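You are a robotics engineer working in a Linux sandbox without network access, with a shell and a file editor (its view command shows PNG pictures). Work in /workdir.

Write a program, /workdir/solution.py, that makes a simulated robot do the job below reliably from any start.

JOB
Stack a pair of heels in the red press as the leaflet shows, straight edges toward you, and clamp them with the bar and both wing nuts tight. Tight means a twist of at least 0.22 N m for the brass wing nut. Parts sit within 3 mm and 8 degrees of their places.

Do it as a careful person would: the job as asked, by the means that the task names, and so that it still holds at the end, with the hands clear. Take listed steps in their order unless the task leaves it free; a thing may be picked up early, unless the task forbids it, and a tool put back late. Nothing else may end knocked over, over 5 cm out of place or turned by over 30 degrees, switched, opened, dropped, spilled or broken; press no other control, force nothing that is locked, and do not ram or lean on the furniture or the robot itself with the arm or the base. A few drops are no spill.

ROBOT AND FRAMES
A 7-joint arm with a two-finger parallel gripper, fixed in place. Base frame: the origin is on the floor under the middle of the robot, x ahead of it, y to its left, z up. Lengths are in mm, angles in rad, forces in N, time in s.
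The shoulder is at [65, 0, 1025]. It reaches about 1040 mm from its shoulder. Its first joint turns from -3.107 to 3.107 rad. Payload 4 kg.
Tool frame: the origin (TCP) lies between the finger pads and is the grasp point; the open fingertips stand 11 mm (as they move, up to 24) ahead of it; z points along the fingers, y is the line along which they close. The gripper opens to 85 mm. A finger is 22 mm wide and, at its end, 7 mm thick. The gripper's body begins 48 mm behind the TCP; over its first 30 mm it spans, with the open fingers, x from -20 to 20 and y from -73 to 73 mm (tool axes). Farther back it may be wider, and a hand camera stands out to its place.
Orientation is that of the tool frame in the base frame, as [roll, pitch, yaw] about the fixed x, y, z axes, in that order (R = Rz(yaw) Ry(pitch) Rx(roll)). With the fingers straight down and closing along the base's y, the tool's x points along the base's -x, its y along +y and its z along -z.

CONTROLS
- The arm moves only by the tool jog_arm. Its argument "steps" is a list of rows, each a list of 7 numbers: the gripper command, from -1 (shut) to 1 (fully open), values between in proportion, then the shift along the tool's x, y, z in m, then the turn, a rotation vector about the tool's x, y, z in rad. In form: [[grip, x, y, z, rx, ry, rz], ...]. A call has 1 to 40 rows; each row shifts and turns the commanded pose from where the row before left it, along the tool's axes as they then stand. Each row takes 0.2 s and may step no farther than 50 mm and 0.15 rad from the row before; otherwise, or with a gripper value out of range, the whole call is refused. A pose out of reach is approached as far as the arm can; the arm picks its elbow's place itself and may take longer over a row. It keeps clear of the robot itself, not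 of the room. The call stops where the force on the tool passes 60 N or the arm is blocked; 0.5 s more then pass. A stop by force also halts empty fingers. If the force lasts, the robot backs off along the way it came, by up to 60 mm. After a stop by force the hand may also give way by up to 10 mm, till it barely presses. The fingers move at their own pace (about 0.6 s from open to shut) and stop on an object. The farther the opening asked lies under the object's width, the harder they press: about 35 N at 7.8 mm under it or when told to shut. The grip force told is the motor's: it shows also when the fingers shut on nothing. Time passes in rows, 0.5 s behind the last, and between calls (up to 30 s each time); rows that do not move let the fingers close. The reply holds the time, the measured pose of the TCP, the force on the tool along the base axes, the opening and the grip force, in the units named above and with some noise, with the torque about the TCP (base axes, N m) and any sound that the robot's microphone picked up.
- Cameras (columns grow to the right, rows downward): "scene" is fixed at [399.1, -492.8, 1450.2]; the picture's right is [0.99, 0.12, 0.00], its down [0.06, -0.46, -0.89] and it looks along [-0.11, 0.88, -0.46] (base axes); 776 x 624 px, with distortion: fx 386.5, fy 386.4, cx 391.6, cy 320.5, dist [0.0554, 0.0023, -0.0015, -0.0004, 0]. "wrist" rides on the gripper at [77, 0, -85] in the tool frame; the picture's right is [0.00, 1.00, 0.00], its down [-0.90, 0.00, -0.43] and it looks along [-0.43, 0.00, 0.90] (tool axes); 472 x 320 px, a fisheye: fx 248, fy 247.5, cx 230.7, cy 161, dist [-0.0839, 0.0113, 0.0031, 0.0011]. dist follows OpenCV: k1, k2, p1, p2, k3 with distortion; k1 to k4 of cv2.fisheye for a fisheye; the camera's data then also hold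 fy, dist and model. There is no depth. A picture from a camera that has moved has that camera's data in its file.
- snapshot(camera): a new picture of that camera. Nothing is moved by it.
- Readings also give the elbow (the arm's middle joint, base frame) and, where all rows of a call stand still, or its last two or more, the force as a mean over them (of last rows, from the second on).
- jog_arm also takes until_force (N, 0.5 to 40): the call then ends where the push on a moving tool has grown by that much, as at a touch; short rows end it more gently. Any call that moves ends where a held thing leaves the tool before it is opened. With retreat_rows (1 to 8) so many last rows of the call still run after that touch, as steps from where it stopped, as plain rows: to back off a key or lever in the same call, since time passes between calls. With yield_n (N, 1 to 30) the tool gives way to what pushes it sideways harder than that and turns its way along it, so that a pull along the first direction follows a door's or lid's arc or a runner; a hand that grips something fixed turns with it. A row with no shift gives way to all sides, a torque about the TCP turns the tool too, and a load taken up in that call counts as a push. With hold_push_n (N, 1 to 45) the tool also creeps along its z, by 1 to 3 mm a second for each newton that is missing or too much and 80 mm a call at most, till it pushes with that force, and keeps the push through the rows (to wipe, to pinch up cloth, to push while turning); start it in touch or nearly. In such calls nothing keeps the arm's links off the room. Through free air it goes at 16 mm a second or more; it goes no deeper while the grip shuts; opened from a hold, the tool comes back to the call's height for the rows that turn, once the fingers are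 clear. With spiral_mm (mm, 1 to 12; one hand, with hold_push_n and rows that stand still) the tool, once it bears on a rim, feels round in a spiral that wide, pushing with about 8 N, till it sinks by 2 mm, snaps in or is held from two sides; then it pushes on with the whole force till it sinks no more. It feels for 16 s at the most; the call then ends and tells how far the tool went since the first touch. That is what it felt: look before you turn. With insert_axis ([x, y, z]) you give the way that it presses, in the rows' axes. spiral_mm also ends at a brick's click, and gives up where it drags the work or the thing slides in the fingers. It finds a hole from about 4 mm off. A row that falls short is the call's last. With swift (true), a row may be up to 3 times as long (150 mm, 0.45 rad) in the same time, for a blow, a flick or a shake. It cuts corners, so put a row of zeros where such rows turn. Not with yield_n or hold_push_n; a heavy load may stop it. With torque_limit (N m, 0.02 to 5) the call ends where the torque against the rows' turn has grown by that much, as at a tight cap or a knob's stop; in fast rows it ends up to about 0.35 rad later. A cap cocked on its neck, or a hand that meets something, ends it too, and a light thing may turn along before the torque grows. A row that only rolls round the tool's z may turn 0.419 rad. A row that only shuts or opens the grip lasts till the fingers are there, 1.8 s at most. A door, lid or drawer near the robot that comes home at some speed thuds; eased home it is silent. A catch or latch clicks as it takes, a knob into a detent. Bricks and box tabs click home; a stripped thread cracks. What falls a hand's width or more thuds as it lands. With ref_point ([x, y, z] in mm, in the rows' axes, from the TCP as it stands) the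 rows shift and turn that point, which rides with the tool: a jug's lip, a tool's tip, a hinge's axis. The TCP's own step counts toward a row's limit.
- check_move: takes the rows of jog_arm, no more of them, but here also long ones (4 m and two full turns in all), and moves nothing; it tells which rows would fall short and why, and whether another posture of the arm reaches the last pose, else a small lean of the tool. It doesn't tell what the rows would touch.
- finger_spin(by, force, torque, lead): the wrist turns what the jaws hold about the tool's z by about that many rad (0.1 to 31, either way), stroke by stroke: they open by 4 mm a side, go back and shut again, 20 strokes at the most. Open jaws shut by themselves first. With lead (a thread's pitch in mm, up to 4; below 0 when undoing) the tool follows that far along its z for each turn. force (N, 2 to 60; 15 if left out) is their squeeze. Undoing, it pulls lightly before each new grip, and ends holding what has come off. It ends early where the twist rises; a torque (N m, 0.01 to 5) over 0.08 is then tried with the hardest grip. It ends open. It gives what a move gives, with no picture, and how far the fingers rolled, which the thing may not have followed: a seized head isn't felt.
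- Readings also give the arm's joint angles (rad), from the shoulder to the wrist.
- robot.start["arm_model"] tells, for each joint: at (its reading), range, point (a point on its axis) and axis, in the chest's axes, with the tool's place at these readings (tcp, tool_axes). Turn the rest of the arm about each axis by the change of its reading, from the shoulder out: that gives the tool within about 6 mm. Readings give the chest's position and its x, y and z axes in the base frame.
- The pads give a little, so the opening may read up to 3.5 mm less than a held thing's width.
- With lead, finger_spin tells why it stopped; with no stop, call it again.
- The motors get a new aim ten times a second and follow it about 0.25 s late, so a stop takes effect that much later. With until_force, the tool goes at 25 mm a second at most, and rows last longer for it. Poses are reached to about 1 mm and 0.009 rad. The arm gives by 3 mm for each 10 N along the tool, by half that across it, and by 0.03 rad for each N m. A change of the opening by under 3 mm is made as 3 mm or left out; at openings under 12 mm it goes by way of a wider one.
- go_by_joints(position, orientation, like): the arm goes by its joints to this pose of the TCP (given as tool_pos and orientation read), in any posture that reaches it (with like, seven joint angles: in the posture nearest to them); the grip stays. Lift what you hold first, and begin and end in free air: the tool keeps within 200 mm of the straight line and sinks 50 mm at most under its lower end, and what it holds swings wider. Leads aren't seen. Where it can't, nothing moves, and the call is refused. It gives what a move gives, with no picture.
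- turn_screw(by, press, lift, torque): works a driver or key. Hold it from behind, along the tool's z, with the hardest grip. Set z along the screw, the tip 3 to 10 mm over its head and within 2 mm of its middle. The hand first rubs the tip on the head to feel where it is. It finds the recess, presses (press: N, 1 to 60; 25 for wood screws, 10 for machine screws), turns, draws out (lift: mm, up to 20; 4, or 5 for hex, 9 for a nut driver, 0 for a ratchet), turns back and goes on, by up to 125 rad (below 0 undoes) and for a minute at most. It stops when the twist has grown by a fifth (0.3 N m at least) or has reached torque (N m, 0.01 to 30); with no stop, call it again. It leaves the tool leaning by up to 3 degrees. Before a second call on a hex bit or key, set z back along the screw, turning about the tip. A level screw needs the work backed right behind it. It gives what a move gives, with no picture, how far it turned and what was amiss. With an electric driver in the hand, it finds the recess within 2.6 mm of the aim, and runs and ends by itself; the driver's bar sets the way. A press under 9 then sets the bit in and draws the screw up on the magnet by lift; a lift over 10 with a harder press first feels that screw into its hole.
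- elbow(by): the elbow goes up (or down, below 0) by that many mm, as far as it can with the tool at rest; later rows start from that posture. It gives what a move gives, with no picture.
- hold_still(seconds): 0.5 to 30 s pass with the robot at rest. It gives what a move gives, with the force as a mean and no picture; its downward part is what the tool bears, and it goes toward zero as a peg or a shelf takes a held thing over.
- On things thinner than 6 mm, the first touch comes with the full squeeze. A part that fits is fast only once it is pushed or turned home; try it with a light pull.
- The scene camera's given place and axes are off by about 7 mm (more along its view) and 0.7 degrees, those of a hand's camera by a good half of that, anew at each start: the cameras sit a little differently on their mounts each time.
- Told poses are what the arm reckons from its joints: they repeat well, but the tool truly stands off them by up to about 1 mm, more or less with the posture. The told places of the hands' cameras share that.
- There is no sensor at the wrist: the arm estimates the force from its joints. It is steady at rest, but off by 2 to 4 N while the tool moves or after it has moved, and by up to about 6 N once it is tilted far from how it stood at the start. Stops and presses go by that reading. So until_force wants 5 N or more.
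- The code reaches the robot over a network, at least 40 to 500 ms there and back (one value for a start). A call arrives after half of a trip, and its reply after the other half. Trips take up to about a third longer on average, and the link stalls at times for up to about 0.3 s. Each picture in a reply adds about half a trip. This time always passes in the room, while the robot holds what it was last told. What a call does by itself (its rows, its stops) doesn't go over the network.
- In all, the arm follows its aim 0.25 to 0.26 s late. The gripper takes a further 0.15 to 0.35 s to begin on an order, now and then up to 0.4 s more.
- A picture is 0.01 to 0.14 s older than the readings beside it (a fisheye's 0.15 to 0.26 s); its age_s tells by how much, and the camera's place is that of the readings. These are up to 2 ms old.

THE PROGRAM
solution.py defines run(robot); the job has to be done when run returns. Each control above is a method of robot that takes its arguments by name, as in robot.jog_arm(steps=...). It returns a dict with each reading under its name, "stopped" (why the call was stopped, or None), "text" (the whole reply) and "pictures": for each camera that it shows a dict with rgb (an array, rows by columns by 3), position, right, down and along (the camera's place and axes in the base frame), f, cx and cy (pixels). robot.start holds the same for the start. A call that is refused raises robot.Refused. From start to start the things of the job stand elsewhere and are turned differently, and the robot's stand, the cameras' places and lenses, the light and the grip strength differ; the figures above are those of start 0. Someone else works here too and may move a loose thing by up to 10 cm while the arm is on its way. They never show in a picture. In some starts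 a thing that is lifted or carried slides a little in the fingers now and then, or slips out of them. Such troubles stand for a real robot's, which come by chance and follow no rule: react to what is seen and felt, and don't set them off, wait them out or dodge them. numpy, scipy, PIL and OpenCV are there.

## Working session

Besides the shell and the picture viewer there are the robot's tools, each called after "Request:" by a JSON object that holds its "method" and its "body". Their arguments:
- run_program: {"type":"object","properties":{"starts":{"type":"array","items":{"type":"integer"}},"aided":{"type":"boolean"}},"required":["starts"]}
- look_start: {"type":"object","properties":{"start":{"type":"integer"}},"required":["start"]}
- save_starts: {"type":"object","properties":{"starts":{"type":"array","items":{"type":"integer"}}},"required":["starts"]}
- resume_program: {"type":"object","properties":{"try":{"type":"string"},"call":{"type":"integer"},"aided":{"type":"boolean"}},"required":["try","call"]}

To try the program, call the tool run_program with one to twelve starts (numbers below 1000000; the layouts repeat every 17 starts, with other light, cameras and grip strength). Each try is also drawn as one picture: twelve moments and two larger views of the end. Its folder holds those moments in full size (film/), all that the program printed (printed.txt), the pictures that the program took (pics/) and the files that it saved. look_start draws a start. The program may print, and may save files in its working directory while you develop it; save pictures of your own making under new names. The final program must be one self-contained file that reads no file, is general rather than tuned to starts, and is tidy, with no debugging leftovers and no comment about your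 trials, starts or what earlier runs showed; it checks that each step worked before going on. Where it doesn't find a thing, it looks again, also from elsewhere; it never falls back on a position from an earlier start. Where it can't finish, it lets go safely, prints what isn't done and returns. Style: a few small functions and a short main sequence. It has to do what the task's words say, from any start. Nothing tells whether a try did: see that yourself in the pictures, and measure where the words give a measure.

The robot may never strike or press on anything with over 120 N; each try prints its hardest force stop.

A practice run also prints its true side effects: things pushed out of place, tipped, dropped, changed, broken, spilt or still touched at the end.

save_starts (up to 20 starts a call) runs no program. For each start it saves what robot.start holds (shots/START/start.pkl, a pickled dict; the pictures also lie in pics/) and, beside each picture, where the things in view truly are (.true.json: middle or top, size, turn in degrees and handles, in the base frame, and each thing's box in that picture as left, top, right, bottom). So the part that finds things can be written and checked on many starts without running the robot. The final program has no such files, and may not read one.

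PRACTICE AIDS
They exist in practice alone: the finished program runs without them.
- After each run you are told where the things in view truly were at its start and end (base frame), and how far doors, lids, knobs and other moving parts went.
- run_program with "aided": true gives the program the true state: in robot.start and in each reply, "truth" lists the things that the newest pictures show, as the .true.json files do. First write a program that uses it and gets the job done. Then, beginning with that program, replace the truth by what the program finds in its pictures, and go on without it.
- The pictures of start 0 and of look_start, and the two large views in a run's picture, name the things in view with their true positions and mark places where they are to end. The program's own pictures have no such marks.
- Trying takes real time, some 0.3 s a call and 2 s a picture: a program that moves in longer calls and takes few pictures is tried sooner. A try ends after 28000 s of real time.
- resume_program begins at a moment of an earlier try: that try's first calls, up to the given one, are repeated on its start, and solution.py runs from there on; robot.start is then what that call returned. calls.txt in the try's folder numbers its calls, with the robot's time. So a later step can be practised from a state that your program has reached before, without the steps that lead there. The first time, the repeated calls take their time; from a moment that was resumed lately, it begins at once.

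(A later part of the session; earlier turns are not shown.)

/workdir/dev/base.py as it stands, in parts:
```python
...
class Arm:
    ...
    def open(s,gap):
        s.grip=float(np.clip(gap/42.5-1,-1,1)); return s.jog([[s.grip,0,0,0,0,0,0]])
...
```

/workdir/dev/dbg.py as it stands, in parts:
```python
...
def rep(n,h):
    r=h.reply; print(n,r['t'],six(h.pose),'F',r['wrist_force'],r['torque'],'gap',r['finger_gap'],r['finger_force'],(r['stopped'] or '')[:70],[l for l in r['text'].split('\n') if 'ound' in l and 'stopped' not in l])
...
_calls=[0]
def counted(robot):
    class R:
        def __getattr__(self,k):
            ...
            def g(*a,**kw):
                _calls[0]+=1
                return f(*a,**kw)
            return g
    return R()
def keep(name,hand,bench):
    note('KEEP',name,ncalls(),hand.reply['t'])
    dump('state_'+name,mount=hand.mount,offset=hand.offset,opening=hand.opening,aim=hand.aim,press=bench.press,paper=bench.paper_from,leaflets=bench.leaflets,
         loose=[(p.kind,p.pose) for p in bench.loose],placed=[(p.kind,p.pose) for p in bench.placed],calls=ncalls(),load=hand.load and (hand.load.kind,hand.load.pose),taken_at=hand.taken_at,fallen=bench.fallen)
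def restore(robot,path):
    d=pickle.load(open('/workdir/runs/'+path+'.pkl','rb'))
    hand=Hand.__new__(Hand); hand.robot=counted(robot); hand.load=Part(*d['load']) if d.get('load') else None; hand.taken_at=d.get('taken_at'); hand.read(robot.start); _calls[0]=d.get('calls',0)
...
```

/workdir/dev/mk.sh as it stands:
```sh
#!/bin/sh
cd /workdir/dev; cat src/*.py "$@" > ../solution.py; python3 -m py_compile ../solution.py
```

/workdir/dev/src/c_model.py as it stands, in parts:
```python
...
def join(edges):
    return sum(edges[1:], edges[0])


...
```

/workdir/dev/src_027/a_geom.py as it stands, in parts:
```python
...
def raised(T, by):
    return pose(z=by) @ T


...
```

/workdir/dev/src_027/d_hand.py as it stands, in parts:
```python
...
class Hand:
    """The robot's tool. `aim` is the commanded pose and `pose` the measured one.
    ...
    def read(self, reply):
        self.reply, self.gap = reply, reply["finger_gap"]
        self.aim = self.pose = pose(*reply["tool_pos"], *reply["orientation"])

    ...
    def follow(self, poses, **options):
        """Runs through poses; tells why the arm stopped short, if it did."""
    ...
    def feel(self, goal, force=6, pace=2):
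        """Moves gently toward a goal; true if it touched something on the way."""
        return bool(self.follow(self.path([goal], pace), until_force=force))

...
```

Request:
{"method": "run_program", "body": {"starts": [9,10,11,12,13,14,15,16]}}

```text
start 9: the program ran to its end; ended at 1222 s after 687 calls; force stops 1, the hardest at 60 N; side effects: none; picture: runs/031_start9/film.png
truly, at the start (base frame, mm): cream heel lift middle [378.0, 639.0, 744.0], turned 73.0 degrees; cream heel lift middle [524.0, 199.0, 744.0], turned -110.0 degrees; orange heel lift middle [467.0, 283.0, 744.0], turned 177.0 degrees; orange heel lift middle [256.0, 767.0, 744.0], turned 109.0 degrees; brown heel lift middle [201.0, 589.0, 744.0], turned -55.0 degrees; brown heel lift middle [620.0, 365.0, 744.0], turned 165.0 degrees; black top piece middle [584.0, 454.0, 744.0], turned 45.0 degrees; black top piece middle [188.0, 448.0, 744.0], turned -41.0 degrees; press bar middle [342.0, 410.0, 746.0], turned 143.0 degrees; brass wing nut middle [302.0, 587.0, 748.0], turned 6.0 degrees; brass wing nut middle [453.0, 521.0, 748.0], turned 105.0 degrees
truly, at the end (base frame, mm): cream heel lift middle [428.0, 450.0, 756.0], turned -45.0 degrees; cream heel lift middle [372.0, 506.0, 756.0], turned -45.0 degrees; orange heel lift middle [372.0, 505.0, 764.0], turned -45.0 degrees; orange heel lift middle [427.0, 450.0, 764.0], turned -45.0 degrees; brown heel lift middle [371.0, 505.0, 772.0], turned -45.0 degrees; brown heel lift middle [427.0, 449.0, 772.0], turned -45.0 degrees; black top piece middle [426.0, 448.0, 780.0], turned -45.0 degrees; black top piece middle [371.0, 504.0, 780.0], turned -45.0 degrees; press bar middle [399.0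, 476.0, 790.0], turned 135.0 degrees; brass wing nut middle [466.0, 408.0, 813.0], turned 93.0 degrees; brass wing nut middle [330.0, 544.0, 807.0], turned -112.0 degrees; heel leaflet middle [606.0, 667.0, 873.0], turned -45.0 degrees
.7 ] lag [-0.42 -0.51]
 load 0.76 0.84 [ 0.11 -0.24 -0.46] [-1.61 -0.28 -3.4   0.72  0.62 -1.68]
 line_up off [ 0.17  0.05 12.38  0.03 -0.44 -0.03] lag [-0.67 -0.54]
touch [  -1.15    0.34    7.32   -0.13   -0.95 -142.1 ] [0.363, 1.031, -0.794, 1.182, 0.555, 1.218, 1.939]
wound [ -0.42   0.6    6.97  -0.07  -1.53 103.31] [0.665, 0.745, -0.195, 1.538, 0.197, 0.714, 0.093] [-0.23, 0.07, 0.13] None
start_nut (1,): the arm did not get there (stopped in row 3: the force on the tool passed its limit at 60 N (the readings are from after the stop); the commanded pose is now the measured one)
KEEP trouble558 558 974.6
start_nut (1,): the arm did not get there (stopped in row 4: the held thing left the tool; the commanded pose is now the measured one)
KEEP trouble560 560 977.1
shift nut yaw 1.57 w 38 lean 0 [107.11   3.67] [180.   5.] 1.05
near nut 0.89 [ 0.59 -3.03  7.46  0.27  0.76  0.11]
took nut level 0.0 gap 37.7 38 at [95.  0. 60. -1. -1. 73.] 1029.9
start_nut (1,): the arm did not get there (stopped in row 15: the held thing left the tool; the commanded pose is now the measured one)
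KEEP trouble589 589 1033.6
shift nut yaw 1.57 w 38 lean 0 [105.57  -2.29] [180.   5.] -0.0
near nut 0.86 [-0.62 -2.8   7.87 -0.03  0.09 -0.39]
took nut level 0.0 gap 37.7 38 at [ 95.  -1.  60.  -1.   0. 125.] 1086.6
start_nut (1,): the arm did not get there (stopped in row 6: the held thing left the tool; the commanded pose is now the measured one)
KEEP trouble618 618 1088.3
shift nut yaw 0 w 17.0 lean 0 [103.26  -1.19] [180.   5.] 0.52
not workable nut [ 93.26   4.79  49.66  -0.98  -3.21 116.42]
shift nut yaw 1.57 w 38 lean 0.3 [93.26  4.79] [180.   5.] 0.52
near nut 0.85 [-0.16 -1.01  6.51 -1.46  0.58 -0.08]
took nut level 0.0 gap 37.7 38 at [ 95.  -1.  58.  -1.   1. 117.] 1155.0
start_nut (1,): the arm did not get there (stopped in row 4: the held thing left the tool; the commanded pose is now the measured one)
KEEP trouble650 650 1156.3
shift nut yaw 1.57 w 38 lean 0 [106.37   3.86] [180.   5.] -0.0
not there nut
shift nut yaw 1.57 w 38 lean 0 [93.2  -1.92] [180.   5.] 0.52
near nut 0.85 [-0.26 -3.47  9.65 -1.03 -2.51 -1.66]
took nut level 0.0 gap 37.7 38 at [ 95.  -1.  60.  -1.  -0. 118.] 1210.1
start_nut (1,): the arm did not get there (stopped in row 12: the held thing left the tool; the commanded pose is now the measured one)
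KEEP trouble682 682 1213.2
Stopped, as a step failed again and again. Not done: [('start_nut', 1), ('run_down', 1), ('tighten', -1), ('tighten', 1)]

start 10: the program ran to its end; ended at 1005 s after 562 calls; force stops 0; side effects: none; picture: runs/031_start10/film.png
truly, at the start (base frame, mm): cream heel lift middle [170.0, 597.0, 744.0], turned 97.0 degrees; cream heel lift middle [753.0, 220.0, 744.0], turned 125.0 degrees; orange heel lift middle [572.0, 96.0, 744.0], turned 27.0 degrees; orange heel lift middle [229.0, 423.0, 744.0], turned 137.0 degrees; brown heel lift middle [272.0, 653.0, 744.0], turned 14.0 degrees; brown heel lift middle [680.0, 124.0, 744.0], turned -142.0 degrees; black top piece middle [613.0, 184.0, 744.0], turned -29.0 degrees; black top piece middle [348.0, 467.0, 744.0], turned -153.0 degrees; press bar middle [358.0, 327.0, 746.0], turned -47.0 degrees; brass wing nut middle [607.0, 333.0, 748.0], turned -148.0 degrees; brass wing nut middle [512.0, 432.0, 748.0], turned -8.0 degrees; red lasting pin middle [67.0, 630.0, 764.0], turned -45.0 degrees; red lasting pin middle [44.0, 653.0, 764.0], turned -45.0 degrees; red lasting pin middle [92.0, 655.0, 764.0], turned -45.0 degrees
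truly, at the end (base frame, mm): cream heel lift middle [499.0, 309.0, 756.0], turned -45.0 degrees; cream heel lift middle [442.0, 364.0, 756.0], turned -45.0 degrees; orange heel lift middle [498.0, 309.0, 764.0], turned -45.0 degrees; orange heel lift middle [442.0, 364.0, 764.0], turned -45.0 degrees; brown heel lift middle [497.0, 308.0, 772.0], turned -45.0 degrees; brown heel lift middle [442.0, 363.0, 772.0], turned -45.0 degrees; black top piece middle [497.0, 307.0, 780.0], turned -45.0 degrees; black top piece middle [441.0, 362.0, 780.0], turned -45.0 degrees; press bar middle [469.0, 335.0, 790.0], turned -45.0 degrees; brass wing nut middle [537.0, 267.0, 806.0], turned -172.0 degrees; brass wing nut middle [401.0, 402.0, 806.0], turned -154.0 degrees; heel leaflet middle [644.0, 520.0, 873.0], turned -41.0 degrees
t 0.88 [ 0.1   0.12 -0.02  0.    0.    0.38]
took nut level -0.32 gap 16.8 17.0 at [ 153. -135.   -0.    0.    0.  -90.] 514.7
 load 0.83 0.88 [ 0.95  0.49 -0.41] [ 2.07  0.48 -1.78 -0.01 -0.18 -1.19]
 line_up off [ 1.28  1.58 21.8   0.07  0.61 -1.47] lag [-1.1  -0.25]
 load 0.77 0.76 [ 0.79  0.77 -0.41] [ 2.4   0.66 -2.46  0.47 -0.4  -0.25]
 line_up off [ 0.03 -0.51 14.02  0.25 -0.2  -0.12] lag [-0.92  0.34]
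touch [-0.38  0.6   7.12  0.36 -0.08 -0.12] [0.557, 0.819, -0.559, 1.494, 0.499, 0.979, 1.105]
wound [   0.33   -0.48    6.72    0.24    0.03 -114.43] [0.831, 0.744, -0.049, 1.499, 0.033, 0.906, -0.518] [-0.02, 0.01, -0.03] None
caught [   0.39   -0.44    6.72    0.24   -0.03 -114.43] [-0.6, 0.8, 0.1] 536.1
KEEP step10 315 538.7
nut -1 0.86 [-95.78   0.16  50.52   0.     0.    66.67] 544.6
 turned 0.0 0.01 16.8 [-1.3, -2.3, -0.2] 
nut -1 0.82 [-95.91   0.14  43.79   0.     0.    57.16] 671.9
KEEP step11 382 671.9
near nut 0.75 [-0.19  0.15  0.11 -0.01 -0.01  1.08]
near nut 0.77 [ 0.08  0.17  0.5  -0.07 -0.79  0.29]
took nut level -0.59 gap 38.0 38 at [ 109.   95.    9.   90.    0. -103.] 691.4
stand [ 150. -135.] 0 [  0.42   0.37   2.8   21.33  -0.56 -89.72] 701.8
near nut 0.9 [ 0.31  0.14 -0.02  0.    0.    0.16]
took nut level -0.32 gap 16.8 17.0 at [ 154. -136.   -0.    0.    0.  -92.] 724.1
 load 0.88 0.88 [ 0.53  0.3  -0.41] [ 1.25  0.29 -1.41  0.53 -0.1  -0.18]
 line_up off [ 1.15 -0.05 22.02  0.31 -0.37  0.08] lag [ 0.22 -0.45]
 load 0.81 0.84 [ 0.05  0.32 -0.44] [ 1.23  0.28 -2.06  0.45 -0.12 -0.58]
 line_up off [ 0.07 -0.02 14.79 -0.43  0.01 -0.3 ] lag [ 0.77 -0.78]
touch [-0.05 -0.03  6.48 -0.32  0.13 -0.3 ] [0.979, 0.904, 0.887, 1.478, -0.756, 1.107, -0.723]
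wound [  -0.13   -0.48    6.08   -0.03    0.13 -107.5 ] [1.093, 1.056, 1.197, 1.461, -0.986, 1.3, -2.464] [0.13, 0.31, 0.0] None
caught [  -0.13   -0.48    6.08   -0.03    0.13 -107.5 ] [2.9, 1.9, -0.5] 746.1
KEEP step12 424 748.5
nut 1 0.87 [95.76 -0.01 50.24  0.    0.   73.02] 765.7
 turned 0.0 0.05 16.8 [-0.7, -3.1, 0.5] 
nut 1 0.8 [ 95.87  -0.01  43.75   0.     0.   135.31] 898.5
KEEP step13 494 898.5
nut -1 0.84 [-95.88   0.14  43.78   0.     0.    57.21] 907.7
 turned 15.4 0.88 16.4 [2.9, -0.9, -0.7] 
nut -1 0.83 [-95.87   0.13  43.34   0.     0.    71.34] 952.9
KEEP step14 532 952.9
nut 1 0.79 [ 95.87  -0.04  43.71   0.     0.   135.45] 970.6
 turned 16.9 0.7 16.4 [-1.9, -0.7, -1.6] 
nut 1 0.85 [95.88  0.01 43.69  0.    0.   53.36] 997.5
Done: both heels are stacked and clamped.

start 11: the program ran to its end; ended at 1012 s after 492 calls; force stops 0; side effects: none; picture: runs/031_start11/film.png
truly, at the start (base frame, mm): cream heel lift middle [254.0, 713.0, 744.0], turned -106.0 degrees; cream heel lift middle [446.0, 181.0, 744.0], turned 146.0 degrees; orange heel lift middle [516.0, 307.0, 744.0], turned 53.0 degrees; orange heel lift middle [69.0, 602.0, 744.0], turned 3.0 degrees; brown heel lift middle [149.0, 487.0, 744.0], turned 48.0 degrees; brown heel lift middle [554.0, 213.0, 744.0], turned 55.0 degrees; black top piece middle [512.0, 456.0, 744.0], turned 54.0 degrees; black top piece middle [102.0, 757.0, 744.0], turned -36.0 degrees; press bar middle [310.0, 312.0, 746.0], turned 126.0 degrees; brass wing nut middle [226.0, 612.0, 748.0], turned -172.0 degrees; brass wing nut middle [357.0, 547.0, 748.0], turned -3.0 degrees
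truly, at the end (base frame, mm): cream heel lift middle [391.0, 415.0, 756.0], turned -45.0 degrees; cream heel lift middle [337.0, 470.0, 756.0], turned -45.0 degrees; orange heel lift middle [392.0, 414.0, 764.0], turned -45.0 degrees; orange heel lift middle [336.0, 470.0, 764.0], turned -45.0 degrees; brown heel lift middle [336.0, 470.0, 772.0], turned -45.0 degrees; brown heel lift middle [391.0, 414.0, 772.0], turned -45.0 degrees; black top piece middle [335.0, 469.0, 780.0], turned -45.0 degrees; black top piece middle [390.0, 413.0, 780.0], turned -45.0 degrees; press bar middle [363.0, 440.0, 790.0], turned -45.0 degrees; brass wing nut middle [295.0, 508.0, 813.0], turned -160.0 degrees; brass wing nut middle [357.0, 547.0, 748.0], turned -3.0 degrees; heel leaflet middle [556.0, 634.0, 873.0], turned -45.0 degrees
.18 -0.34  0.6 ]
 line_up off [-0.13  0.62 14.31  0.44  0.47  0.16] lag [-0.57 -0.08]
 load 0.79 0.81 [ 0.67 -0.15 -0.39] [ 1.63 -0.11 -1.53 -0.24 -0.82  0.67]
 line_up off [ 0.13 -0.57 13.99 -0.01 -0.11  0.22] lag [-0.22  0.3 ]
touch [ 0.13 -0.    6.69 -0.01 -0.11  0.22] [0.934, 0.836, -0.379, 1.372, 0.333, 0.993, 0.97]
wound [  -0.08    0.03    6.38    0.06    0.12 -114.26] [1.21, 0.801, 0.129, 1.375, -0.101, 0.974, -0.709] [-0.3, 0.23, 0.22] None
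start_nut (-1,): the arm did not get there (stopped in row 3: the held thing left the tool; the commanded pose is now the measured one)
KEEP trouble332 332 539.8
shift nut yaw 4.71 w 38 lean 0 [-81.64  13.45] [-180.    5.] 0.52
not there nut
shift nut yaw 0 w 17.0 lean 0 [-93.9    0.41] [-180.    5.] -0.0
not workable nut [-93.68   5.03  50.22  -1.29  -3.6   64.12]
shift nut yaw 1.57 w 38 lean 0 [-93.68   5.03] [-180.    5.] -0.0
not there nut
start_nut (-1,): no nut part was found that can be taken
KEEP trouble358 358 614.9
shift nut yaw 4.71 w 38 lean 0 [-82.66  12.89] [-180.    5.] 0.52
not there nut
shift nut yaw 0 w 17.0 lean 0 [-93.54   0.7 ] [-180.    5.] -0.0
not workable nut [-94.28   3.8   53.65  -0.89  -4.24  64.19]
shift nut yaw 1.57 w 38 lean 0 [-94.28   3.8 ] [-180.    5.] -0.0
not there nut
start_nut (-1,): no nut part was found that can be taken
KEEP trouble384 384 701.0
shift nut yaw 4.71 w 38 lean 0 [-81.68  13.32] [-180.    5.] 0.52
not there nut
shift nut yaw 0 w 17.0 lean 0 [-93.58   0.57] [-180.    5.] -0.0
not workable nut [-93.45   5.62  50.19  -1.21  -6.04  64.32]
shift nut yaw 1.57 w 38 lean 0 [-93.45   5.62] [-180.    5.] -0.0
not there nut
start_nut (-1,): no nut part was found that can be taken
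KEEP trouble410 410 788.7
start_nut (-1,): no nut part was found that can be taken
KEEP trouble427 427 834.9
start_nut (-1,): no nut part was found that can be taken
KEEP trouble444 444 876.5
shift nut yaw 4.71 w 38 lean 0 [-81.52  13.83] [-180.    5.] 0.52
not there nut
shift nut yaw 0 w 17.0 lean 0 [-93.77   0.66] [-180.    5.] -0.0
not workable nut [-93.7    5.41  49.79  -0.75  -3.74  64.2 ]
shift nut yaw 1.57 w 38 lean 0 [-93.7    5.41] [-180.    5.] -0.0
not there nut
start_nut (-1,): no nut part was found that can be taken
KEEP trouble470 470 956.3
start_nut (-1,): no nut part was found that can be taken
KEEP trouble487 487 999.4
Stopped, as a step failed again and again. Not done: [('start_nut', -1), ('run_down', -1), ('start_nut', 1), ('run_down', 1), ('tighten', -1), ('tighten', 1)]

start 12: the program ran to its end; ended at 1155 s after 598 calls; force stops 0; side effects: none; picture: runs/031_start12/film.png
truly, at the start (base frame, mm): cream heel lift middle [139.0, 480.0, 744.0], turned -141.0 degrees; cream heel lift middle [492.0, 251.0, 744.0], turned -177.0 degrees; orange heel lift middle [541.0, 159.0, 744.0], turned -51.0 degrees; orange heel lift middle [233.0, 698.0, 744.0], turned 43.0 degrees; brown heel lift middle [94.0, 582.0, 744.0], turned 143.0 degrees; brown heel lift middle [659.0, 296.0, 744.0], turned -45.0 degrees; black top piece middle [498.0, 463.0, 744.0], turned 5.0 degrees; black top piece middle [316.0, 656.0, 744.0], turned 171.0 degrees; press bar middle [259.0, 335.0, 746.0], turned 130.0 degrees; brass wing nut middle [279.0, 578.0, 748.0], turned -104.0 degrees; brass wing nut middle [321.0, 362.0, 748.0], turned 141.0 degrees
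truly, at the end (base frame, mm): cream heel lift middle [427.0, 380.0, 756.0], turned -45.0 degrees; cream heel lift middle [372.0, 435.0, 756.0], turned -45.0 degrees; orange heel lift middle [372.0, 434.0, 764.0], turned -46.0 degrees; orange heel lift middle [428.0, 379.0, 764.0], turned -45.0 degrees; brown heel lift middle [427.0, 378.0, 772.0], turned -45.0 degrees; brown heel lift middle [371.0, 434.0, 772.0], turned -45.0 degrees; black top piece middle [370.0, 433.0, 780.0], turned -45.0 degrees; black top piece middle [426.0, 378.0, 780.0], turned -45.0 degrees; press bar middle [399.0, 405.0, 790.0], turned -45.0 degrees; brass wing nut middle [466.0, 337.0, 806.0], turned 121.0 degrees; brass wing nut middle [330.0, 473.0, 806.0], turned -142.0 degrees; heel leaflet middle [589.0, 596.0, 873.0], turned -45.0 degrees
  0.  ] [ 1.86 -0.14 -0.2  -0.07 -0.18 -0.19]
 line_up off [-0.09  0.05 14.24  0.05 -0.12  0.67] lag [-0.59 -0.43]
touch [ 0.19  0.25  6.74  0.17 -0.12  0.55] [0.714, 0.871, -0.63, 1.419, 0.552, 1.037, 0.909]
wound [  -1.28   -0.65    6.64   -0.36   -0.12 -113.81] [0.974, 0.771, -0.12, 1.445, 0.093, 0.925, -0.744] [-0.09, 0.08, 0.02] None
caught [  -1.24   -0.67    6.64   -0.24   -0.12 -113.93] [0.0, 3.2, 0.9] 617.8
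KEEP step10 335 620.3
nut -1 0.83 [-95.81   0.21  50.57   0.     0.    65.95] 626.5
 turned 0.0 0.06 15.6 [-4.4, -2.1, 2.1] 
nut -1 0.87 [-95.92   0.17  43.79   0.     0.    60.07] 770.1
KEEP step11 402 770.1
near nut 0.82 [ -0.92   0.3   -0.25  -0.17   2.99 -11.69]
near nut 0.81 [ 0.09  0.16  0.15  0.03 -0.96  1.26]
took nut level -1.0 gap 38.1 38 at [-197.   44.    9.   90.   -1.  -59.] 790.8
stand [-150. -135.] 3.14 [ 0.18 -0.1   1.61 21.24 -1.4  90.59] 807.8
near nut 0.85 [ 0.2   0.09 -0.02  0.    0.   -0.39]
took nut level -1.02 gap 16.7 17.0 at [-153. -135.   -0.    0.    0.   84.] 836.2
 load 0.82 0.82 [ 0.89  0.45 -0.29] [ 1.37  0.48 -0.89 -0.18 -0.08 -0.08]
 line_up off [ 1.34  0.07 22.6  -0.13  0.31  0.38] lag [ 0.34 -0.97]
 load 0.78 0.73 [ 0.63  0.32 -0.19] [ 0.99  0.31 -0.64  0.34 -0.09  1.29]
 line_up off [-0.41 -0.5  14.11  0.45  0.24  1.61] lag [ 0.08 -1.13]
 load 0.79 0.85 [ 0.73  0.4  -0.17] [ 1.32  0.36 -0.93 -0.4  -0.26 -0.12]
 line_up off [ 0.12  0.14 13.98 -0.35 -0.17 -0.9 ] lag [-0.05 -1.04]
 load 0.84 0.85 [ 0.82  0.44 -0.25] [ 1.28  0.47 -0.83 -0.07 -0.23  0.31]
 line_up off [ 0.17 -0.17 14.19 -0.01  0.16  0.25] lag [ 0.   -1.34]
touch [ 0.53  0.18  6.59 -0.01  0.16  0.25] [0.857, 0.745, 0.278, 1.515, -0.229, 0.916, -1.288]
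wound [  0.97  -0.52   6.1   -0.02  -0.13 -75.04] [1.042, 0.796, 0.611, 1.529, -0.518, 0.984, -2.375] [-0.12, -0.29, -0.13] None
caught [  0.99  -0.47   6.2   -0.13  -0.13 -74.98] [-0.9, -1.1, 0.2] 869.8
KEEP step12 451 872.4
nut 1 0.9 [ 95.78  -0.1   50.51   0.     0.   106.76] 888.7
 turned 0.0 -0.04 15.6 [0.0, 0.0, -0.3] 
nut 1 0.86 [ 95.91  -0.11  43.7    0.     0.   118.43] 1025.8
KEEP step13 521 1025.8
nut -1 0.83 [-95.91   0.15  43.72   0.     0.    60.18] 1035.5
 turned 15.55 0.83 17.3 [-1.2, -1.0, 2.0] 
nut -1 0.88 [-95.88   0.21  43.24   0.     0.    82.43] 1083.9
KEEP step14 558 1083.9
nut 1 0.86 [ 95.87  -0.15  43.95   0.     0.   118.3 ] 1100.2
 turned 16.0 0.88 17.3 [2.8, -0.8, 2.1] 
nut 1 0.76 [ 95.87  -0.16  43.36   0.     0.   166.73] 1144.7
Done: both heels are stacked and clamped.

start 13: the program ran to its end; ended at 1151 s after 634 calls; force stops 0; side effects: none; picture: runs/031_start13/film.png
truly, at the start (base frame, mm): cream heel lift middle [539.0, 312.0, 744.0], turned 146.0 degrees; cream heel lift middle [441.0, -83.0, 744.0], turned 6.0 degrees; orange heel lift middle [618.0, -227.0, 744.0], turned 153.0 degrees; orange heel lift middle [369.0, 143.0, 744.0], turned 151.0 degrees; brown heel lift middle [347.0, 297.0, 744.0], turned 163.0 degrees; brown heel lift middle [636.0, 78.0, 744.0], turned -13.0 degrees; black top piece middle [580.0, -93.0, 744.0], turned 125.0 degrees; black top piece middle [437.0, 268.0, 744.0], turned 109.0 degrees; press bar middle [337.0, -107.0, 746.0], turned -87.0 degrees; brass wing nut middle [592.0, 179.0, 748.0], turned -79.0 degrees; brass wing nut middle [418.0, 28.0, 748.0], turned -87.0 degrees; heel leaflet middle [791.0, 63.0, 873.0], turned -92.0 degrees
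truly, at the end (base frame, mm): cream heel lift middle [521.0, 94.0, 756.0], turned -90.0 degrees; cream heel lift middle [521.0, 16.0, 756.0], turned -90.0 degrees; orange heel lift middle [520.0, 16.0, 764.0], turned -90.0 degrees; orange heel lift middle [520.0, 94.0, 764.0], turned -90.0 degrees; brown heel lift middle [519.0, 93.0, 772.0], turned -90.0 degrees; brown heel lift middle [520.0, 16.0, 772.0], turned -90.0 degrees; black top piece middle [519.0, 93.0, 780.0], turned -90.0 degrees; black top piece middle [518.0, 15.0, 780.0], turned -90.0 degrees; press bar middle [518.0, 55.0, 790.0], turned -90.0 degrees; brass wing nut middle [518.0, -41.0, 806.0], turned 122.0 degrees; brass wing nut middle [518.0, 151.0, 806.0], turned 148.0 degrees; heel leaflet middle [791.0, 63.0, 873.0], turned -92.0 degrees
13.35 -0.02 -0.34  0.21] lag [ 0.59 -0.32]
touch [ 0.25  0.1   6.94 -0.03 -0.23  0.21] [0.087, 0.691, -0.368, 1.677, 0.33, 0.833, 0.984]
wound [   0.02   -1.05    6.45    0.09   -0.22 -114.56] [0.426, 0.661, 0.169, 1.677, -0.14, 0.826, -0.611] [0.18, 0.14, -0.19] None
caught [   0.08   -1.09    6.45    0.03   -0.34 -114.44] [-3.6, 0.6, -1.3] 622.3
KEEP step10 354 625.1
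nut -1 0.85 [-95.81   0.05  50.51   0.     0.    66.34] 631.1
 turned 0.0 -0.07 16.8 [-4.0, -0.1, -0.1] 
nut -1 0.85 [-95.96  -0.    43.99   0.     0.    60.78] 764.1
KEEP step11 421 764.1
shift nut yaw 4.71 w 38 lean 0 [-124.68   74.08] [-120.  110.] 1.05
near nut 0.8 [ 0.55  0.22 -0.38  0.02 -1.45 -3.92]
near nut 0.71 [-0.3   0.12 -0.23  0.11  1.39  3.13]
took nut level -1.07 gap 38.0 38 at [-127.   84.    9.   90.   -1.   12.] 784.9
near nut 0.91 [-0.52 -0.19 -0.11 -0.59  0.39  0.58]
near nut 0.94 [ 0.5   0.14 -0.4  -0.19 -0.16  2.26]
took nut level -0.1 gap 38.0 38 at [-128.  117.    7.   90.   19.   75.] 819.3
stand [180. -30.] 0 [  0.15  -0.93   1.94  21.2    1.94 -96.32] 836.2
near nut 0.79 [ 0.31  0.5  -0.01  0.    0.   -0.47]
took nut level -0.39 gap 16.8 17.0 at [181. -31.  -0.   0.   0. -96.] 859.1
 load 0.75 0.78 [ 0.48 -0.02 -0.49] [ 1.57 -0.   -1.81  0.12 -0.24  0.08]
 line_up off [-0.15 -1.54 21.49  0.47  0.58  0.24] lag [-1.75  0.5 ]
 load 0.77 0.84 [-0.08  0.16 -0.53] [ 1.51  0.2  -2.51  0.12 -0.28  0.19]
 line_up off [-0.02  0.61 13.96  0.15  0.3   0.39] lag [-1.42  0.07]
 load 0.79 0.84 [ 0.31 -0.1  -0.35] [ 1.21 -0.07 -1.53 -0.07  0.11  0.08]
 line_up off [-0.29 -0.29 13.85  0.    0.2  -0.27] lag [-1.59  0.54]
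touch [ 0.21  0.11  6.75  0.    0.2  -0.27] [0.438, 0.749, 0.85, 1.784, -0.689, 0.939, -0.866]
wound [  0.17   0.36   6.55   0.23   0.19 -99.29] [0.602, 0.92, 1.203, 1.801, -0.962, 1.141, -2.367] [0.04, 0.34, -0.01] None
caught [  0.17   0.36   6.55   0.23   0.19 -99.29] [0.0, 0.9, -2.6] 882.4
KEEP step12 484 885.1
nut 1 0.85 [95.76 -0.14 50.02  0.    0.   81.29] 902.9
 turned 0.0 -0.03 16.8 [-0.4, -3.5, 1.3] 
nut 1 0.81 [95.88 -0.1  43.8   0.    0.   26.83] 1024.9
KEEP step13 549 1024.9
nut -1 0.82 [-95.91   0.01  43.55   0.     0.    60.61] 1034.3
 turned 15.1 0.74 16.8 [1.6, 0.0, 0.9] 
nut -1 0.79 [-95.96   0.03  43.21   0.     0.    57.75] 1081.9
KEEP step14 589 1081.9
nut 1 0.87 [95.88 -0.12 43.76  0.    0.   27.89] 1098.2
 turned 15.25 0.77 16.4 [0.8, -4.7, 0.2] 
nut 1 0.88 [95.85 -0.12 43.38  0.    0.   32.09] 1140.2
Done: both heels are stacked and clamped.

start 14: the program ran to its end; ended at 1361 s after 758 calls; force stops 0; side effects: none; picture: runs/031_start14/film.png
truly, at the start (base frame, mm): cream heel lift middle [212.0, 603.0, 744.0], turned 86.0 degrees; cream heel lift middle [613.0, 102.0, 744.0], turned -116.0 degrees; orange heel lift middle [498.0, 195.0, 744.0], turned 94.0 degrees; orange heel lift middle [250.0, 437.0, 744.0], turned 121.0 degrees; brown heel lift middle [421.0, 502.0, 744.0], turned -140.0 degrees; brown heel lift middle [644.0, 341.0, 744.0], turned -31.0 degrees; black top piece middle [697.0, 250.0, 744.0], turned -49.0 degrees; black top piece middle [351.0, 638.0, 744.0], turned -143.0 degrees; press bar middle [341.0, 278.0, 746.0], turned -45.0 degrees; brass wing nut middle [335.0, 370.0, 748.0], turned 101.0 degrees; brass wing nut middle [469.0, 115.0, 748.0], turned -51.0 degrees;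 heel leaflet middle [639.0, 565.0, 873.0], turned -45.0 degrees
truly, at the end (base frame, mm): cream heel lift middle [463.0, 345.0, 756.0], turned -45.0 degrees; cream heel lift middle [408.0, 399.0, 756.0], turned 136.0 degrees; orange heel lift middle [408.0, 398.0, 764.0], turned -45.0 degrees; orange heel lift middle [462.0, 344.0, 764.0], turned -45.0 degrees; brown heel lift middle [406.0, 399.0, 772.0], turned -45.0 degrees; brown heel lift middle [461.0, 343.0, 772.0], turned -45.0 degrees; black top piece middle [407.0, 397.0, 780.0], turned -45.0 degrees; black top piece middle [460.0, 342.0, 780.0], turned -45.0 degrees; press bar middle [434.0, 370.0, 790.0], turned -45.0 degrees; brass wing nut middle [501.0, 302.0, 806.0], turned -175.0 degrees; brass wing nut middle [365.0, 438.0, 806.0], turned -143.0 degrees; heel leaflet middle [639.0, 565.0, 873.0], turned -45.0 degrees
 [-1.07 -0.13 14.59  0.3   0.56 -0.37] lag [ 0.15 -0.11]
 load 0.66 0.79 [ 1.41  0.17 -0.22] [ 2.34  0.1  -1.29 -0.22 -0.43  0.24]
 line_up off [ 0.93  0.38 14.51  0.44 -0.42 -1.12] lag [-0.3 -0.1]
 load 0.77 0.86 [ 0.75  0.52 -0.21] [ 1.    0.41 -0.51 -0.54 -0.02  0.59]
 line_up off [ 0.09  0.04 14.93  0.31 -0.05  0.82] lag [-0.75  0.48]
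touch [ 0.44  0.11  6.63  0.31 -0.05  0.82] [0.642, 0.831, -0.571, 1.471, 0.501, 0.986, 1.016]
wound [   0.44   -0.91    6.13    0.42    0.24 -113.77] [0.934, 0.75, -0.047, 1.485, 0.049, 0.906, -0.641] [-0.03, -0.3, 0.29] None
caught [   0.42   -0.92    6.23    0.59    0.12 -113.88] [-1.7, -4.1, 1.2] 845.5
KEEP step10 479 848.0
nut -1 0.86 [-95.81   0.04  50.41   0.     0.    66.38] 853.9
 turned 0.0 0.05 15.5 [1.2, -2.7, 0.8] 
nut -1 0.84 [-95.93  -0.02  43.93   0.     0.   102.96] 986.1
KEEP step11 546 986.1
shift nut yaw 0 w 20 lean 0.55 [-69.69 -70.08] [ -60. -100.] 0.52
near nut 0.92 [ 0.15 -0.26 -0.22 -2.48 -0.12  7.38]
start_nut (1,): the fingers did not come down beside the nut part
KEEP trouble555 555 1003.8
nudge nut [-76.42 -76.41   8.21  83.74  23.85 139.67] [-51.88 -50.04  38.2  180.     0.   134.99] [-90.78 -88.93  38.2 ]
near nut 0.87 [ 0.08 -0.09 -0.01  0.    0.    0.56]
took nut level -0.61 gap 16.8 17.0 at [-83. -85.  -0.   0.   0. 131.] 1095.5
 load 0.81 0.86 [ 0.87 -0.3  -0.36] [ 2.29 -0.25 -2.19  0.1  -0.64  0.15]
 line_up off [ 1.66 -1.   22.29 -0.04  0.15  0.15] lag [ 0.14 -1.21]
 load 0.85 0.86 [ 0.41 -0.04 -0.23] [ 0.99 -0.03 -0.92 -0.09 -0.52  0.06]
 line_up off [ 0.4  -0.   13.79 -0.02  0.01  0.21] lag [ 0.78 -1.72]
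touch [ 0.26  0.14  6.39 -0.02  0.01  0.21] [0.59, 0.749, -0.014, 1.485, 0.01, 0.906, -1.384]
wound [  0.13  -0.     6.09  -0.02  -0.16 -69.41] [0.785, 0.759, 0.323, 1.497, -0.279, 0.925, -2.374] [0.09, -0.3, 0.03] None
caught [  0.08   0.02   6.09  -0.02  -0.28 -69.41] [-1.8, -2.3, 0.4] 1113.8
KEEP step12 610 1116.0
nut 1 0.84 [ 95.8   -0.06  50.34   0.     0.   110.92] 1120.7
 turned 0.0 0.13 15.5 [-4.1, -1.5, 1.2] 
nut 1 0.79 [ 95.92  -0.24  43.61   0.     0.   173.95] 1246.4
KEEP step13 677 1246.4
nut -1 0.82 [-95.92  -0.04  43.87   0.     0.   103.02] 1255.2
 turned 14.8 0.71 16.4 [-0.8, -1.2, 2.1] 
nut -1 0.83 [-95.86   0.01  43.04   0.     0.    82.03] 1300.9
KEEP step14 719 1300.9
nut 1 0.77 [95.91 -0.19 43.66  0.    0.   -5.57] 1317.8
 turned 16.15 0.77 16.4 [-5.9, -4.0, -0.4] 
nut 1 0.86 [95.91 -0.09 43.25  0.    0.   49.79] 1351.2
Done: both heels are stacked and clamped.

start 15: the program ran to its end; ended at 439 s after 242 calls; force stops 0; side effects: none; picture: runs/031_start15/film.png
truly, at the start (base frame, mm): cream heel lift middle [324.0, 635.0, 744.0], turned -155.0 degrees; cream heel lift middle [463.0, 201.0, 744.0], turned -143.0 degrees; orange heel lift middle [510.0, 314.0, 744.0], turned -103.0 degrees; orange heel lift middle [230.0, 593.0, 744.0], turned -31.0 degrees; brown heel lift middle [273.0, 717.0, 744.0], turned 96.0 degrees; brown heel lift middle [524.0, 469.0, 744.0], turned -29.0 degrees; black top piece middle [613.0, 369.0, 744.0], turned 174.0 degrees; black top piece middle [361.0, 788.0, 744.0], turned -144.0 degrees; press bar middle [311.0, 351.0, 746.0], turned -28.0 degrees; brass wing nut middle [294.0, 490.0, 748.0], turned 144.0 degrees; brass wing nut middle [567.0, 255.0, 748.0], turned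 88.0 degrees; red lasting pin middle [-4.0, 771.0, 764.0], turned -45.0 degrees; red lasting pin middle [-26.0, 794.0, 764.0], turned -45.0 degrees; red lasting pin middle [21.0, 796.0, 764.0], turned -45.0 degrees; red lasting pin middle [-2.0, 819.0, 764.0], turned -45.0 degrees; red lasting pin middle [-49.0, 817.0, 764.0], turned -45.0 degrees
truly, at the end (base frame, mm): cream heel lift middle [324.0, 635.0, 744.0], turned -155.0 degrees; cream heel lift middle [463.0, 201.0, 744.0], turned -143.0 degrees; orange heel lift middle [510.0, 314.0, 744.0], turned -103.0 degrees; orange heel lift middle [230.0, 593.0, 744.0], turned -31.0 degrees; brown heel lift middle [273.0, 717.0, 744.0], turned 96.0 degrees; brown heel lift middle [524.0, 469.0, 744.0], turned -29.0 degrees; black top piece middle [613.0, 369.0, 744.0], turned 174.0 degrees; black top piece middle [361.0, 788.0, 744.0], turned -144.0 degrees; press bar middle [311.0, 351.0, 746.0], turned -28.0 degrees; brass wing nut middle [294.0, 490.0, 748.0], turned 144.0 degrees; brass wing nut middle [567.0, 255.0, 748.0], turned 88.0 degrees; heel leaflet middle [597.0, 631.0, 873.0], turned -42.0 degrees
[('cream', -167, 61), ('cream', 238, -148), ('orange', 192, -37), ('orange', -198, -38), ('brown', -257, 83), ('brown', 94, 83), ('black', 227, 76), ('black', -247, 194), ('bar', 26, -149), ('nut', -83, -64), ('nut', 276, -37)]
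KEEP step0 46 73.8
near cream 0.95 [ 0.13  0.28 -0.05  0.    0.    0.01]
stack ('cream', -1): the fingers did not come down beside the cream part
KEEP trouble55 55 91.0
near cream 0.93 [ 0.27 -0.09 -0.03  0.    0.    0.11]
stack ('cream', -1): the fingers did not come down beside the cream part
KEEP trouble81 81 138.6
near cream 0.95 [ 0.15 -0.02 -0.02  0.    0.    0.17]
stack ('cream', -1): the fingers did not come down beside the cream part
KEEP trouble107 107 187.3
near cream 0.96 [ 0.11 -0.09 -0.06  0.    0.    0.16]
stack ('cream', -1): the fingers did not come down beside the cream part
KEEP trouble133 133 236.3
near cream 0.92 [-0.27 -0.12 -0.06  0.    0.    0.32]
stack ('cream', -1): the fingers did not come down beside the cream part
KEEP trouble159 159 285.5
near cream 0.95 [ 0.27 -0.14 -0.06  0.    0.    0.14]
stack ('cream', -1): the fingers did not come down beside the cream part
KEEP trouble185 185 334.0
near cream 0.97 [ 0.07  0.07 -0.02  0.    0.    0.38]
stack ('cream', -1): the fingers did not come down beside the cream part
KEEP trouble211 211 381.4
near cream 0.93 [ 0.18 -0.13 -0.05  0.    0.    0.1 ]
stack ('cream', -1): the fingers did not come down beside the cream part
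KEEP trouble237 237 428.6
Stopped, as a step failed again and again. Not done: [('stack', 'cream', -1), ('stack', 'cream', 1), ('stack', 'orange', -1), ('stack', 'orange', 1), ('stack', 'brown', -1), ('stack', 'brown', 1), ('stack', 'black', -1), ('stack', 'black', 1), ('stack', 'bar', -1), ('start_nut', -1), ('run_down', -1), ('start_nut', 1), ('run_down', 1), ('tighten', -1), ('tighten', 1)]

start 16: the program ran to its end; ended at 1158 s after 625 calls; force stops 0; side effects: none; picture: runs/031_start16/film.png
truly, at the start (base frame, mm): cream heel lift middle [410.0, 523.0, 744.0], turned 111.0 degrees; cream heel lift middle [481.0, 115.0, 744.0], turned -108.0 degrees; orange heel lift middle [576.0, 368.0, 744.0], turned 142.0 degrees; orange heel lift middle [239.0, 637.0, 744.0], turned -41.0 degrees; brown heel lift middle [136.0, 533.0, 744.0], turned -59.0 degrees; brown heel lift middle [691.0, 318.0, 744.0], turned 157.0 degrees; black top piece middle [572.0, 187.0, 744.0], turned 174.0 degrees; black top piece middle [217.0, 477.0, 744.0], turned 13.0 degrees; press bar middle [325.0, 298.0, 746.0], turned 104.0 degrees; brass wing nut middle [502.0, 301.0, 748.0], turned 11.0 degrees; brass wing nut middle [292.0, 538.0, 748.0], turned 100.0 degrees; heel leaflet middle [552.0, 618.0, 873.0], turned -45.0 degrees
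truly, at the end (base frame, mm): cream heel lift middle [427.0, 380.0, 756.0], turned -45.0 degrees; cream heel lift middle [373.0, 435.0, 756.0], turned -45.0 degrees; orange heel lift middle [372.0, 434.0, 764.0], turned -45.0 degrees; orange heel lift middle [427.0, 380.0, 764.0], turned -45.0 degrees; brown heel lift middle [371.0, 433.0, 772.0], turned -45.0 degrees; brown heel lift middle [426.0, 379.0, 772.0], turned -45.0 degrees; black top piece middle [425.0, 378.0, 780.0], turned -45.0 degrees; black top piece middle [370.0, 433.0, 780.0], turned -46.0 degrees; press bar middle [398.0, 406.0, 790.0], turned -45.0 degrees; brass wing nut middle [466.0, 337.0, 806.0], turned 5.0 degrees; brass wing nut middle [330.0, 473.0, 806.0], turned -153.0 degrees; heel leaflet middle [552.0, 618.0, 873.0], turned -45.0 degrees
0.12  7.51 -0.47  0.18 -0.67] [0.726, 0.862, -0.607, 1.421, 0.532, 1.028, 0.894]
wound [  -0.19   -0.27    7.11   -0.81    0.06 -115.32] [0.991, 0.771, -0.094, 1.44, 0.073, 0.93, -0.764] [-0.56, -0.06, 0.06] None
caught [  -0.19   -0.27    7.21   -0.81    0.06 -115.21] [-0.7, 3.0, -1.4] 581.2
KEEP step10 324 583.9
nut -1 0.91 [-95.82  -0.05  50.63   0.     0.    66.31] 590.0
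 turned 0.0 0.0 15.7 [-2.2, -2.9, -0.2] 
nut -1 0.84 [-95.9   -0.05  43.6    0.     0.    45.29] 724.0
KEEP step11 391 724.0
shift nut yaw 1.57 w 38 lean 0.3 [146.32  -0.01] [180.   5.] -0.0
near nut 0.95 [-0.34  0.19 -0.05  0.07  0.22  1.42]
start_nut (1,): the fingers did not come down beside the nut part
KEEP trouble400 400 745.0
shift nut yaw 1.57 w 38 lean 0.3 [146.06  -0.07] [180.   5.] -0.0
near nut 0.92 [-0.19  0.14  0.03 -0.17 -0.55  2.92]
near nut 0.99 [ 0.    0.19  0.04  0.03  0.67 -1.02]
took nut level 2.83 gap 38.1 38 at [138.   5.   8.  90.   1.  57.] 805.0
near nut 0.86 [-0.05  0.16  0.35  1.3  -1.87  4.17]
near nut 0.83 [-0.29 -0.27  0.13 -0.57  0.64 -1.74]
took nut level -0.61 gap 38.4 38 at [170.   9.   8.  90. -20.  50.] 832.9
stand [-150. -135.] 3.14 [-0.42  1.52  2.59 21.2  -2.13 97.95] 845.1
near nut 0.95 [ 0.22  0.1  -0.01  0.    0.   -0.58]
took nut level -0.2 gap 16.8 17.0 at [-153. -132.   -0.    0.    0.   98.] 870.0
 load 0.8 0.8 [-0.93  0.38 -0.3 ] [-2.1   0.34 -1.64  0.36  0.64  0.3 ]
 line_up off [ 0.21 -0.3  22.19  0.78 -0.23  0.33] lag [-0.18  1.13]
 load 0.83 0.84 [-1.04  0.45 -0.3 ] [-1.43  0.43 -0.77  0.63  0.08  0.21]
 line_up off [ 0.14 -0.   14.04  0.15  0.1  -0.16] lag [-0.39  1.48]
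touch [-0.   -0.    7.04  0.15  0.1  -0.16] [0.735, 0.74, 0.08, 1.504, -0.072, 0.908, -1.426]
wound [  0.42  -0.2    6.54   0.15   0.27 -67.6 ] [0.92, 0.754, 0.396, 1.527, -0.347, 0.929, -2.381] [0.01, 0.29, 0.11] None
caught [  0.43  -0.23   6.74   0.15   0.21 -67.48] [1.9, -0.4, 0.5] 890.9
KEEP step12 476 893.4
nut 1 0.83 [ 95.82  -0.09  50.13   0.     0.   113.48] 898.3
 turned 0.0 -0.12 15.7 [2.6, 1.7, -1.7] 
nut 1 0.88 [95.9  -0.01 43.71  0.    0.   57.6 ] 1021.8
KEEP step13 538 1021.8
nut -1 0.83 [-95.91  -0.07  43.5    0.     0.    45.1 ] 1037.1
 turned 15.55 0.74 19.5 [0.0, 0.7, 0.7] 
nut -1 0.9 [-95.93  -0.07  43.46   0.     0.    71.82] 1085.5
KEEP step14 578 1085.5
nut 1 0.88 [95.87 -0.05 43.73  0.    0.   57.75] 1102.0
 turned 14.95 0.79 19.2 [3.7, -1.6, 1.2] 
nut 1 0.9 [95.94 -0.06 43.41  0.    0.   49.93] 1147.3
Done: both heels are stacked and clamped.
```

```bash
cd /workdir/runs; grep -n -B14 -A3 "trouble558" 031_start9/printed.txt | cut -c1-220; grep -n -B16 -A1 "trouble332" 031_start11/printed.txt | cut -c1-220; head -c 1500 031_start9/calls.txt; echo; grep -E "^ *(55[0-9]|56[01])\b" 031_start9/calls.txt | cut -c1-300; grep -E "^ *(32[5-9]|33[0-3])\b" 031_start11/calls.txt | cut -c1-300; grep -E "^ *(4[6-9]|5[0-6])\b" 031_start15/calls.txt | cut -c1-300
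```

```text
135-took nut level -0.02 gap 16.8 17.0 at [  -2. -135.    1.    2.    8.   96.] 930.6
136- load 0.74 0.78 [ 0.39  0.37 -0.38] [-0.93  0.26 -2.97 -0.56 -1.14  0.63]
137- line_up off [ 0.51 -0.52 21.68 -0.5   0.16  0.38] lag [0.68 0.98]
138- load 0.79 0.83 [ 0.4   0.12 -0.33] [-0.6  -0.02 -2.35 -0.63 -1.42  0.81]
139- line_up off [ 0.06  0.34 13.97  0.05 -0.58  0.02] lag [0.2  0.62]
140-touch [ 0.44  0.13  7.47  0.05 -0.64  0.02] [1.058, 0.874, 0.372, 1.274, -0.161, 1.065, -1.527]
141-wound [ -0.17   1.37  10.74   0.18  -0.24 -61.33] [1.059, 0.977, 0.571, 1.1, -0.424, 1.311, -2.41] [-0.3, -0.11, 0.08] None
142- load 0.8 0.86 [-0.12  0.23 -0.36] [-1.45  0.15 -2.64  0.69  0.84 -1.66]
143- line_up off [-0.45  1.11 20.6   0.73  1.02 -1.7 ] lag [-0.42 -0.51]
144- load 0.76 0.84 [ 0.11 -0.24 -0.46] [-1.61 -0.28 -3.4   0.72  0.62 -1.68]
145- line_up off [ 0.17  0.05 12.38  0.03 -0.44 -0.03] lag [-0.67 -0.54]
146-touch [  -1.15    0.34    7.32   -0.13   -0.95 -142.1 ] [0.363, 1.031, -0.794, 1.182, 0.555, 1.218, 1.939]
147-wound [ -0.42   0.6    6.97  -0.07  -1.53 103.31] [0.665, 0.745, -0.195, 1.538, 0.197, 0.714, 0.093] [-0.23, 0.07, 0.13] None
148-start_nut (1,): the arm did not get there (stopped in row 3: the force on the tool passed its limit at 60 N (the readings are from after the stop); the commanded pose is now the measured one)
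149:KEEP trouble558 558 974.6
150-start_nut (1,): the arm did not get there (stopped in row 4: the held thing left the tool; the commanded pose is now the measured one)
151-KEEP trouble560 560 977.1
152-shift nut yaw 1.57 w 38 lean 0 [107.11   3.67] [180.   5.] 1.05
83-KEEP step9 285 459.7
84-near nut 0.72 [-0.2   0.19 -0.38  0.02  1.11 -0.42]
85-near nut 0.72 [ 0.47  0.17  0.62  0.04 -2.73  2.14]
86-took nut level -1.08 gap 37.9 38 at [-210.   19.    9.   90.   -2. -128.] 483.5
87-stand [180. -65.] 0 [ -0.47  -0.71   3.86  21.54  -2.85 -89.29] 494.8
88-near nut 0.87 [ 0.25 -0.07 -0.01  0.    0.    0.09]
89-took nut level -0.55 gap 16.8 17.0 at [179. -65.  -0.   0.   0. -92.] 515.4
90- load 0.81 0.81 [ 0.45  0.02 -0.43] [ 1.21  0.09 -1.32 -0.46 -0.58  0.27]
91- line_up off [ 0.8  -0.2  22.19 -0.3   0.01  0.45] lag [-0.15  0.31]
92- load 0.77 0.82 [ 0.79 -0.26 -0.38] [ 1.48 -0.22 -1.17 -0.18 -0.34  0.6 ]
93- line_up off [-0.13  0.62 14.31  0.44  0.47  0.16] lag [-0.57 -0.08]
94- load 0.79 0.81 [ 0.67 -0.15 -0.39] [ 1.63 -0.11 -1.53 -0.24 -0.82  0.67]
95- line_up off [ 0.13 -0.57 13.99 -0.01 -0.11  0.22] lag [-0.22  0.3 ]
96-touch [ 0.13 -0.    6.69 -0.01 -0.11  0.22] [0.934, 0.836, -0.379, 1.372, 0.333, 0.993, 0.97]
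97-wound [  -0.08    0.03    6.38    0.06    0.12 -114.26] [1.21, 0.801, 0.129, 1.375, -0.101, 0.974, -0.709] [-0.3, 0.23, 0.22] None
98-start_nut (-1,): the arm did not get there (stopped in row 3: the held thing left the tool; the commanded pose is now the measured one)
99:KEEP trouble332 332 539.8
100-shift nut yaw 4.71 w 38 lean 0 [-81.64  13.45] [-180.    5.] 0.52
1 7.9 s go_by_joints
2 8.7 s jog_arm
3 9.6 s jog_arm
4 9.7 s snapshot
5 12.0 s jog_arm
6 13.0 s jog_arm
7 13.1 s snapshot
8 14.6 s jog_arm
9 15.6 s jog_arm
10 15.7 s snapshot
11 17.2 s jog_arm
12 18.2 s jog_arm
13 18.3 s snapshot
14 20.8 s jog_arm
15 21.8 s jog_arm
16 21.9 s snapshot
17 24.1 s jog_arm
18 25.1 s jog_arm
19 25.2 s snapshot
20 28.1 s jog_arm
21 29.0 s jog_arm
22 29.1 s snapshot
23 33.4 s jog_arm
24 34.4 s jog_arm
25 34.4 s snapshot
26 37.5 s jog_arm
27 38.4 s jog_arm
28 38.5 s snapshot
29 41.0 s jog_arm
30 42.0 s jog_arm
31 42.1 s snapshot
32 46.4 s jog_arm
33 48.6 s go_by_joints
34 49.3 s jog_arm
35 51.5 s jog_arm
36 52.5 s jog_arm
37 52.6 s snapshot
38 56.0 s jog_arm
39 57.0 s jog_arm
40 57.1 s snapshot
41 61.7 s jog_arm
42 62.7 s jog_arm
43 62.8 s snapshot
44 66.2 s jog_arm
45 67.2 s jog_arm
46 67.3 s snapshot
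47 72.5 s jog_arm
48 73.5 s jog_arm
49 73.5 s snapshot
50 75.5 s jog_arm
51 76.5 s jog_arm
52 77.5 s jog_arm
53 77.5 s snapshot
54 79.4 s jog_arm
55 80.4 s jog_arm
56 80.5 s snapshot
57 82.9 s jog_arm
58 83.9 s jog_arm
59 84.0 s snapshot
60 86.0 s jog_arm
61 86.9 s jog_arm
62 87.9 s jog_arm
63 88.0 s snapshot
64 88.8 s jog_arm
65 91.6 s jog_arm
66 92.4 s jog_arm
67 94.3 s jog_arm
68 99.9 s jog_arm
69 101.1 s jog_arm
70 102.1 s jog_arm
71 102.1 s snapshot
72 103.5 s jog_arm
73 104.5 s jog_arm
74 104.6 s snapshot
75 110.1 s jog_arm
76 111.3 s jog_arm
77 112.3 s jog_arm
78 118.5 s jog_arm
79 119.4 s jog_arm
80 119.5 s snapshot
81 121.8 s jog_arm
82 122.8 s
550 955.1 s snapshot
551 956.7 s jog_arm
552 957.7 s jog_arm
553 957.8 s snapshot
554 964.4 s jog_arm
555 967.2 s jog_arm
556 970.7 s jog_arm
557 973.5 s jog_arm
558 974.6 s jog_arm
559 975.8 s jog_arm
560 977.1 s jog_arm
561 978.3 s jog_arm
325 526.0 s snapshot
326 527.6 s jog_arm
327 528.5 s jog_arm
328 528.5 s snapshot
329 532.5 s jog_arm
330 536.0 s jog_arm
331 538.7 s jog_arm
332 539.8 s jog_arm
333 540.9 s jog_arm
46 74.1 s snapshot
47 80.5 s jog_arm
48 81.7 s jog_arm
49 82.0 s snapshot
50 84.3 s jog_arm
51 85.6 s jog_arm
52 86.8 s jog_arm
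53 87.1 s snapshot
54 88.3 s jog_arm
55 91.0 s jog_arm
56 92.4 s jog_arm
```

```bash
cd /workdir/dev && python3 - <<'E'
p='dbg.py'; s=open(p).read()
s=s.replace('''                _calls[0]+=1
                return f(*a,**kw)
''','''                _calls[0]+=1
                r=f(*a,**kw)
                import sys
                if k!='snapshot':
                    st=np.array(kw.get('steps',[[0]*7]))
                    who='<'.join(sys._getframe(i).f_code.co_name for i in (3,4))
                    open('log.txt','a').write(f"{_calls[0]} {r['t']} {who} {k[:3]} n{len(st)} d{(st[:,1:4].sum(0)*1000).round(1).tolist()} { {a:round(b,2) for a,b in kw.items() if isinstance(b,(int,float))} } {r['tool_pos']} F{r['wrist_force']} T{r['torque']} g{r['finger_gap']}/{r['finger_force']} {(r['stopped'] or '')[:90]} {[l for l in r['text'].split(chr(10)) if l.startswith(('mean force','sound','heard'))]}\\n")
                return r
''')
open(p,'w').write(s)
E
cat > e22.py <<'E'

def run(robot):
    hand=Hand.__new__(Hand); hand.robot=counted(robot); hand.read(robot.start); hand.opening=0; hand.load=None
    print(robot.start['text'])
    hand.follow([hand.aim]*3); rep('rest',hand)
    hand.feel(raised(hand.aim, 10), force=12, pace=1); rep('pull',hand)
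    print(hand.reply['text'])
E
./mk.sh dbg.py e22.py
```

```text
(no output)
```

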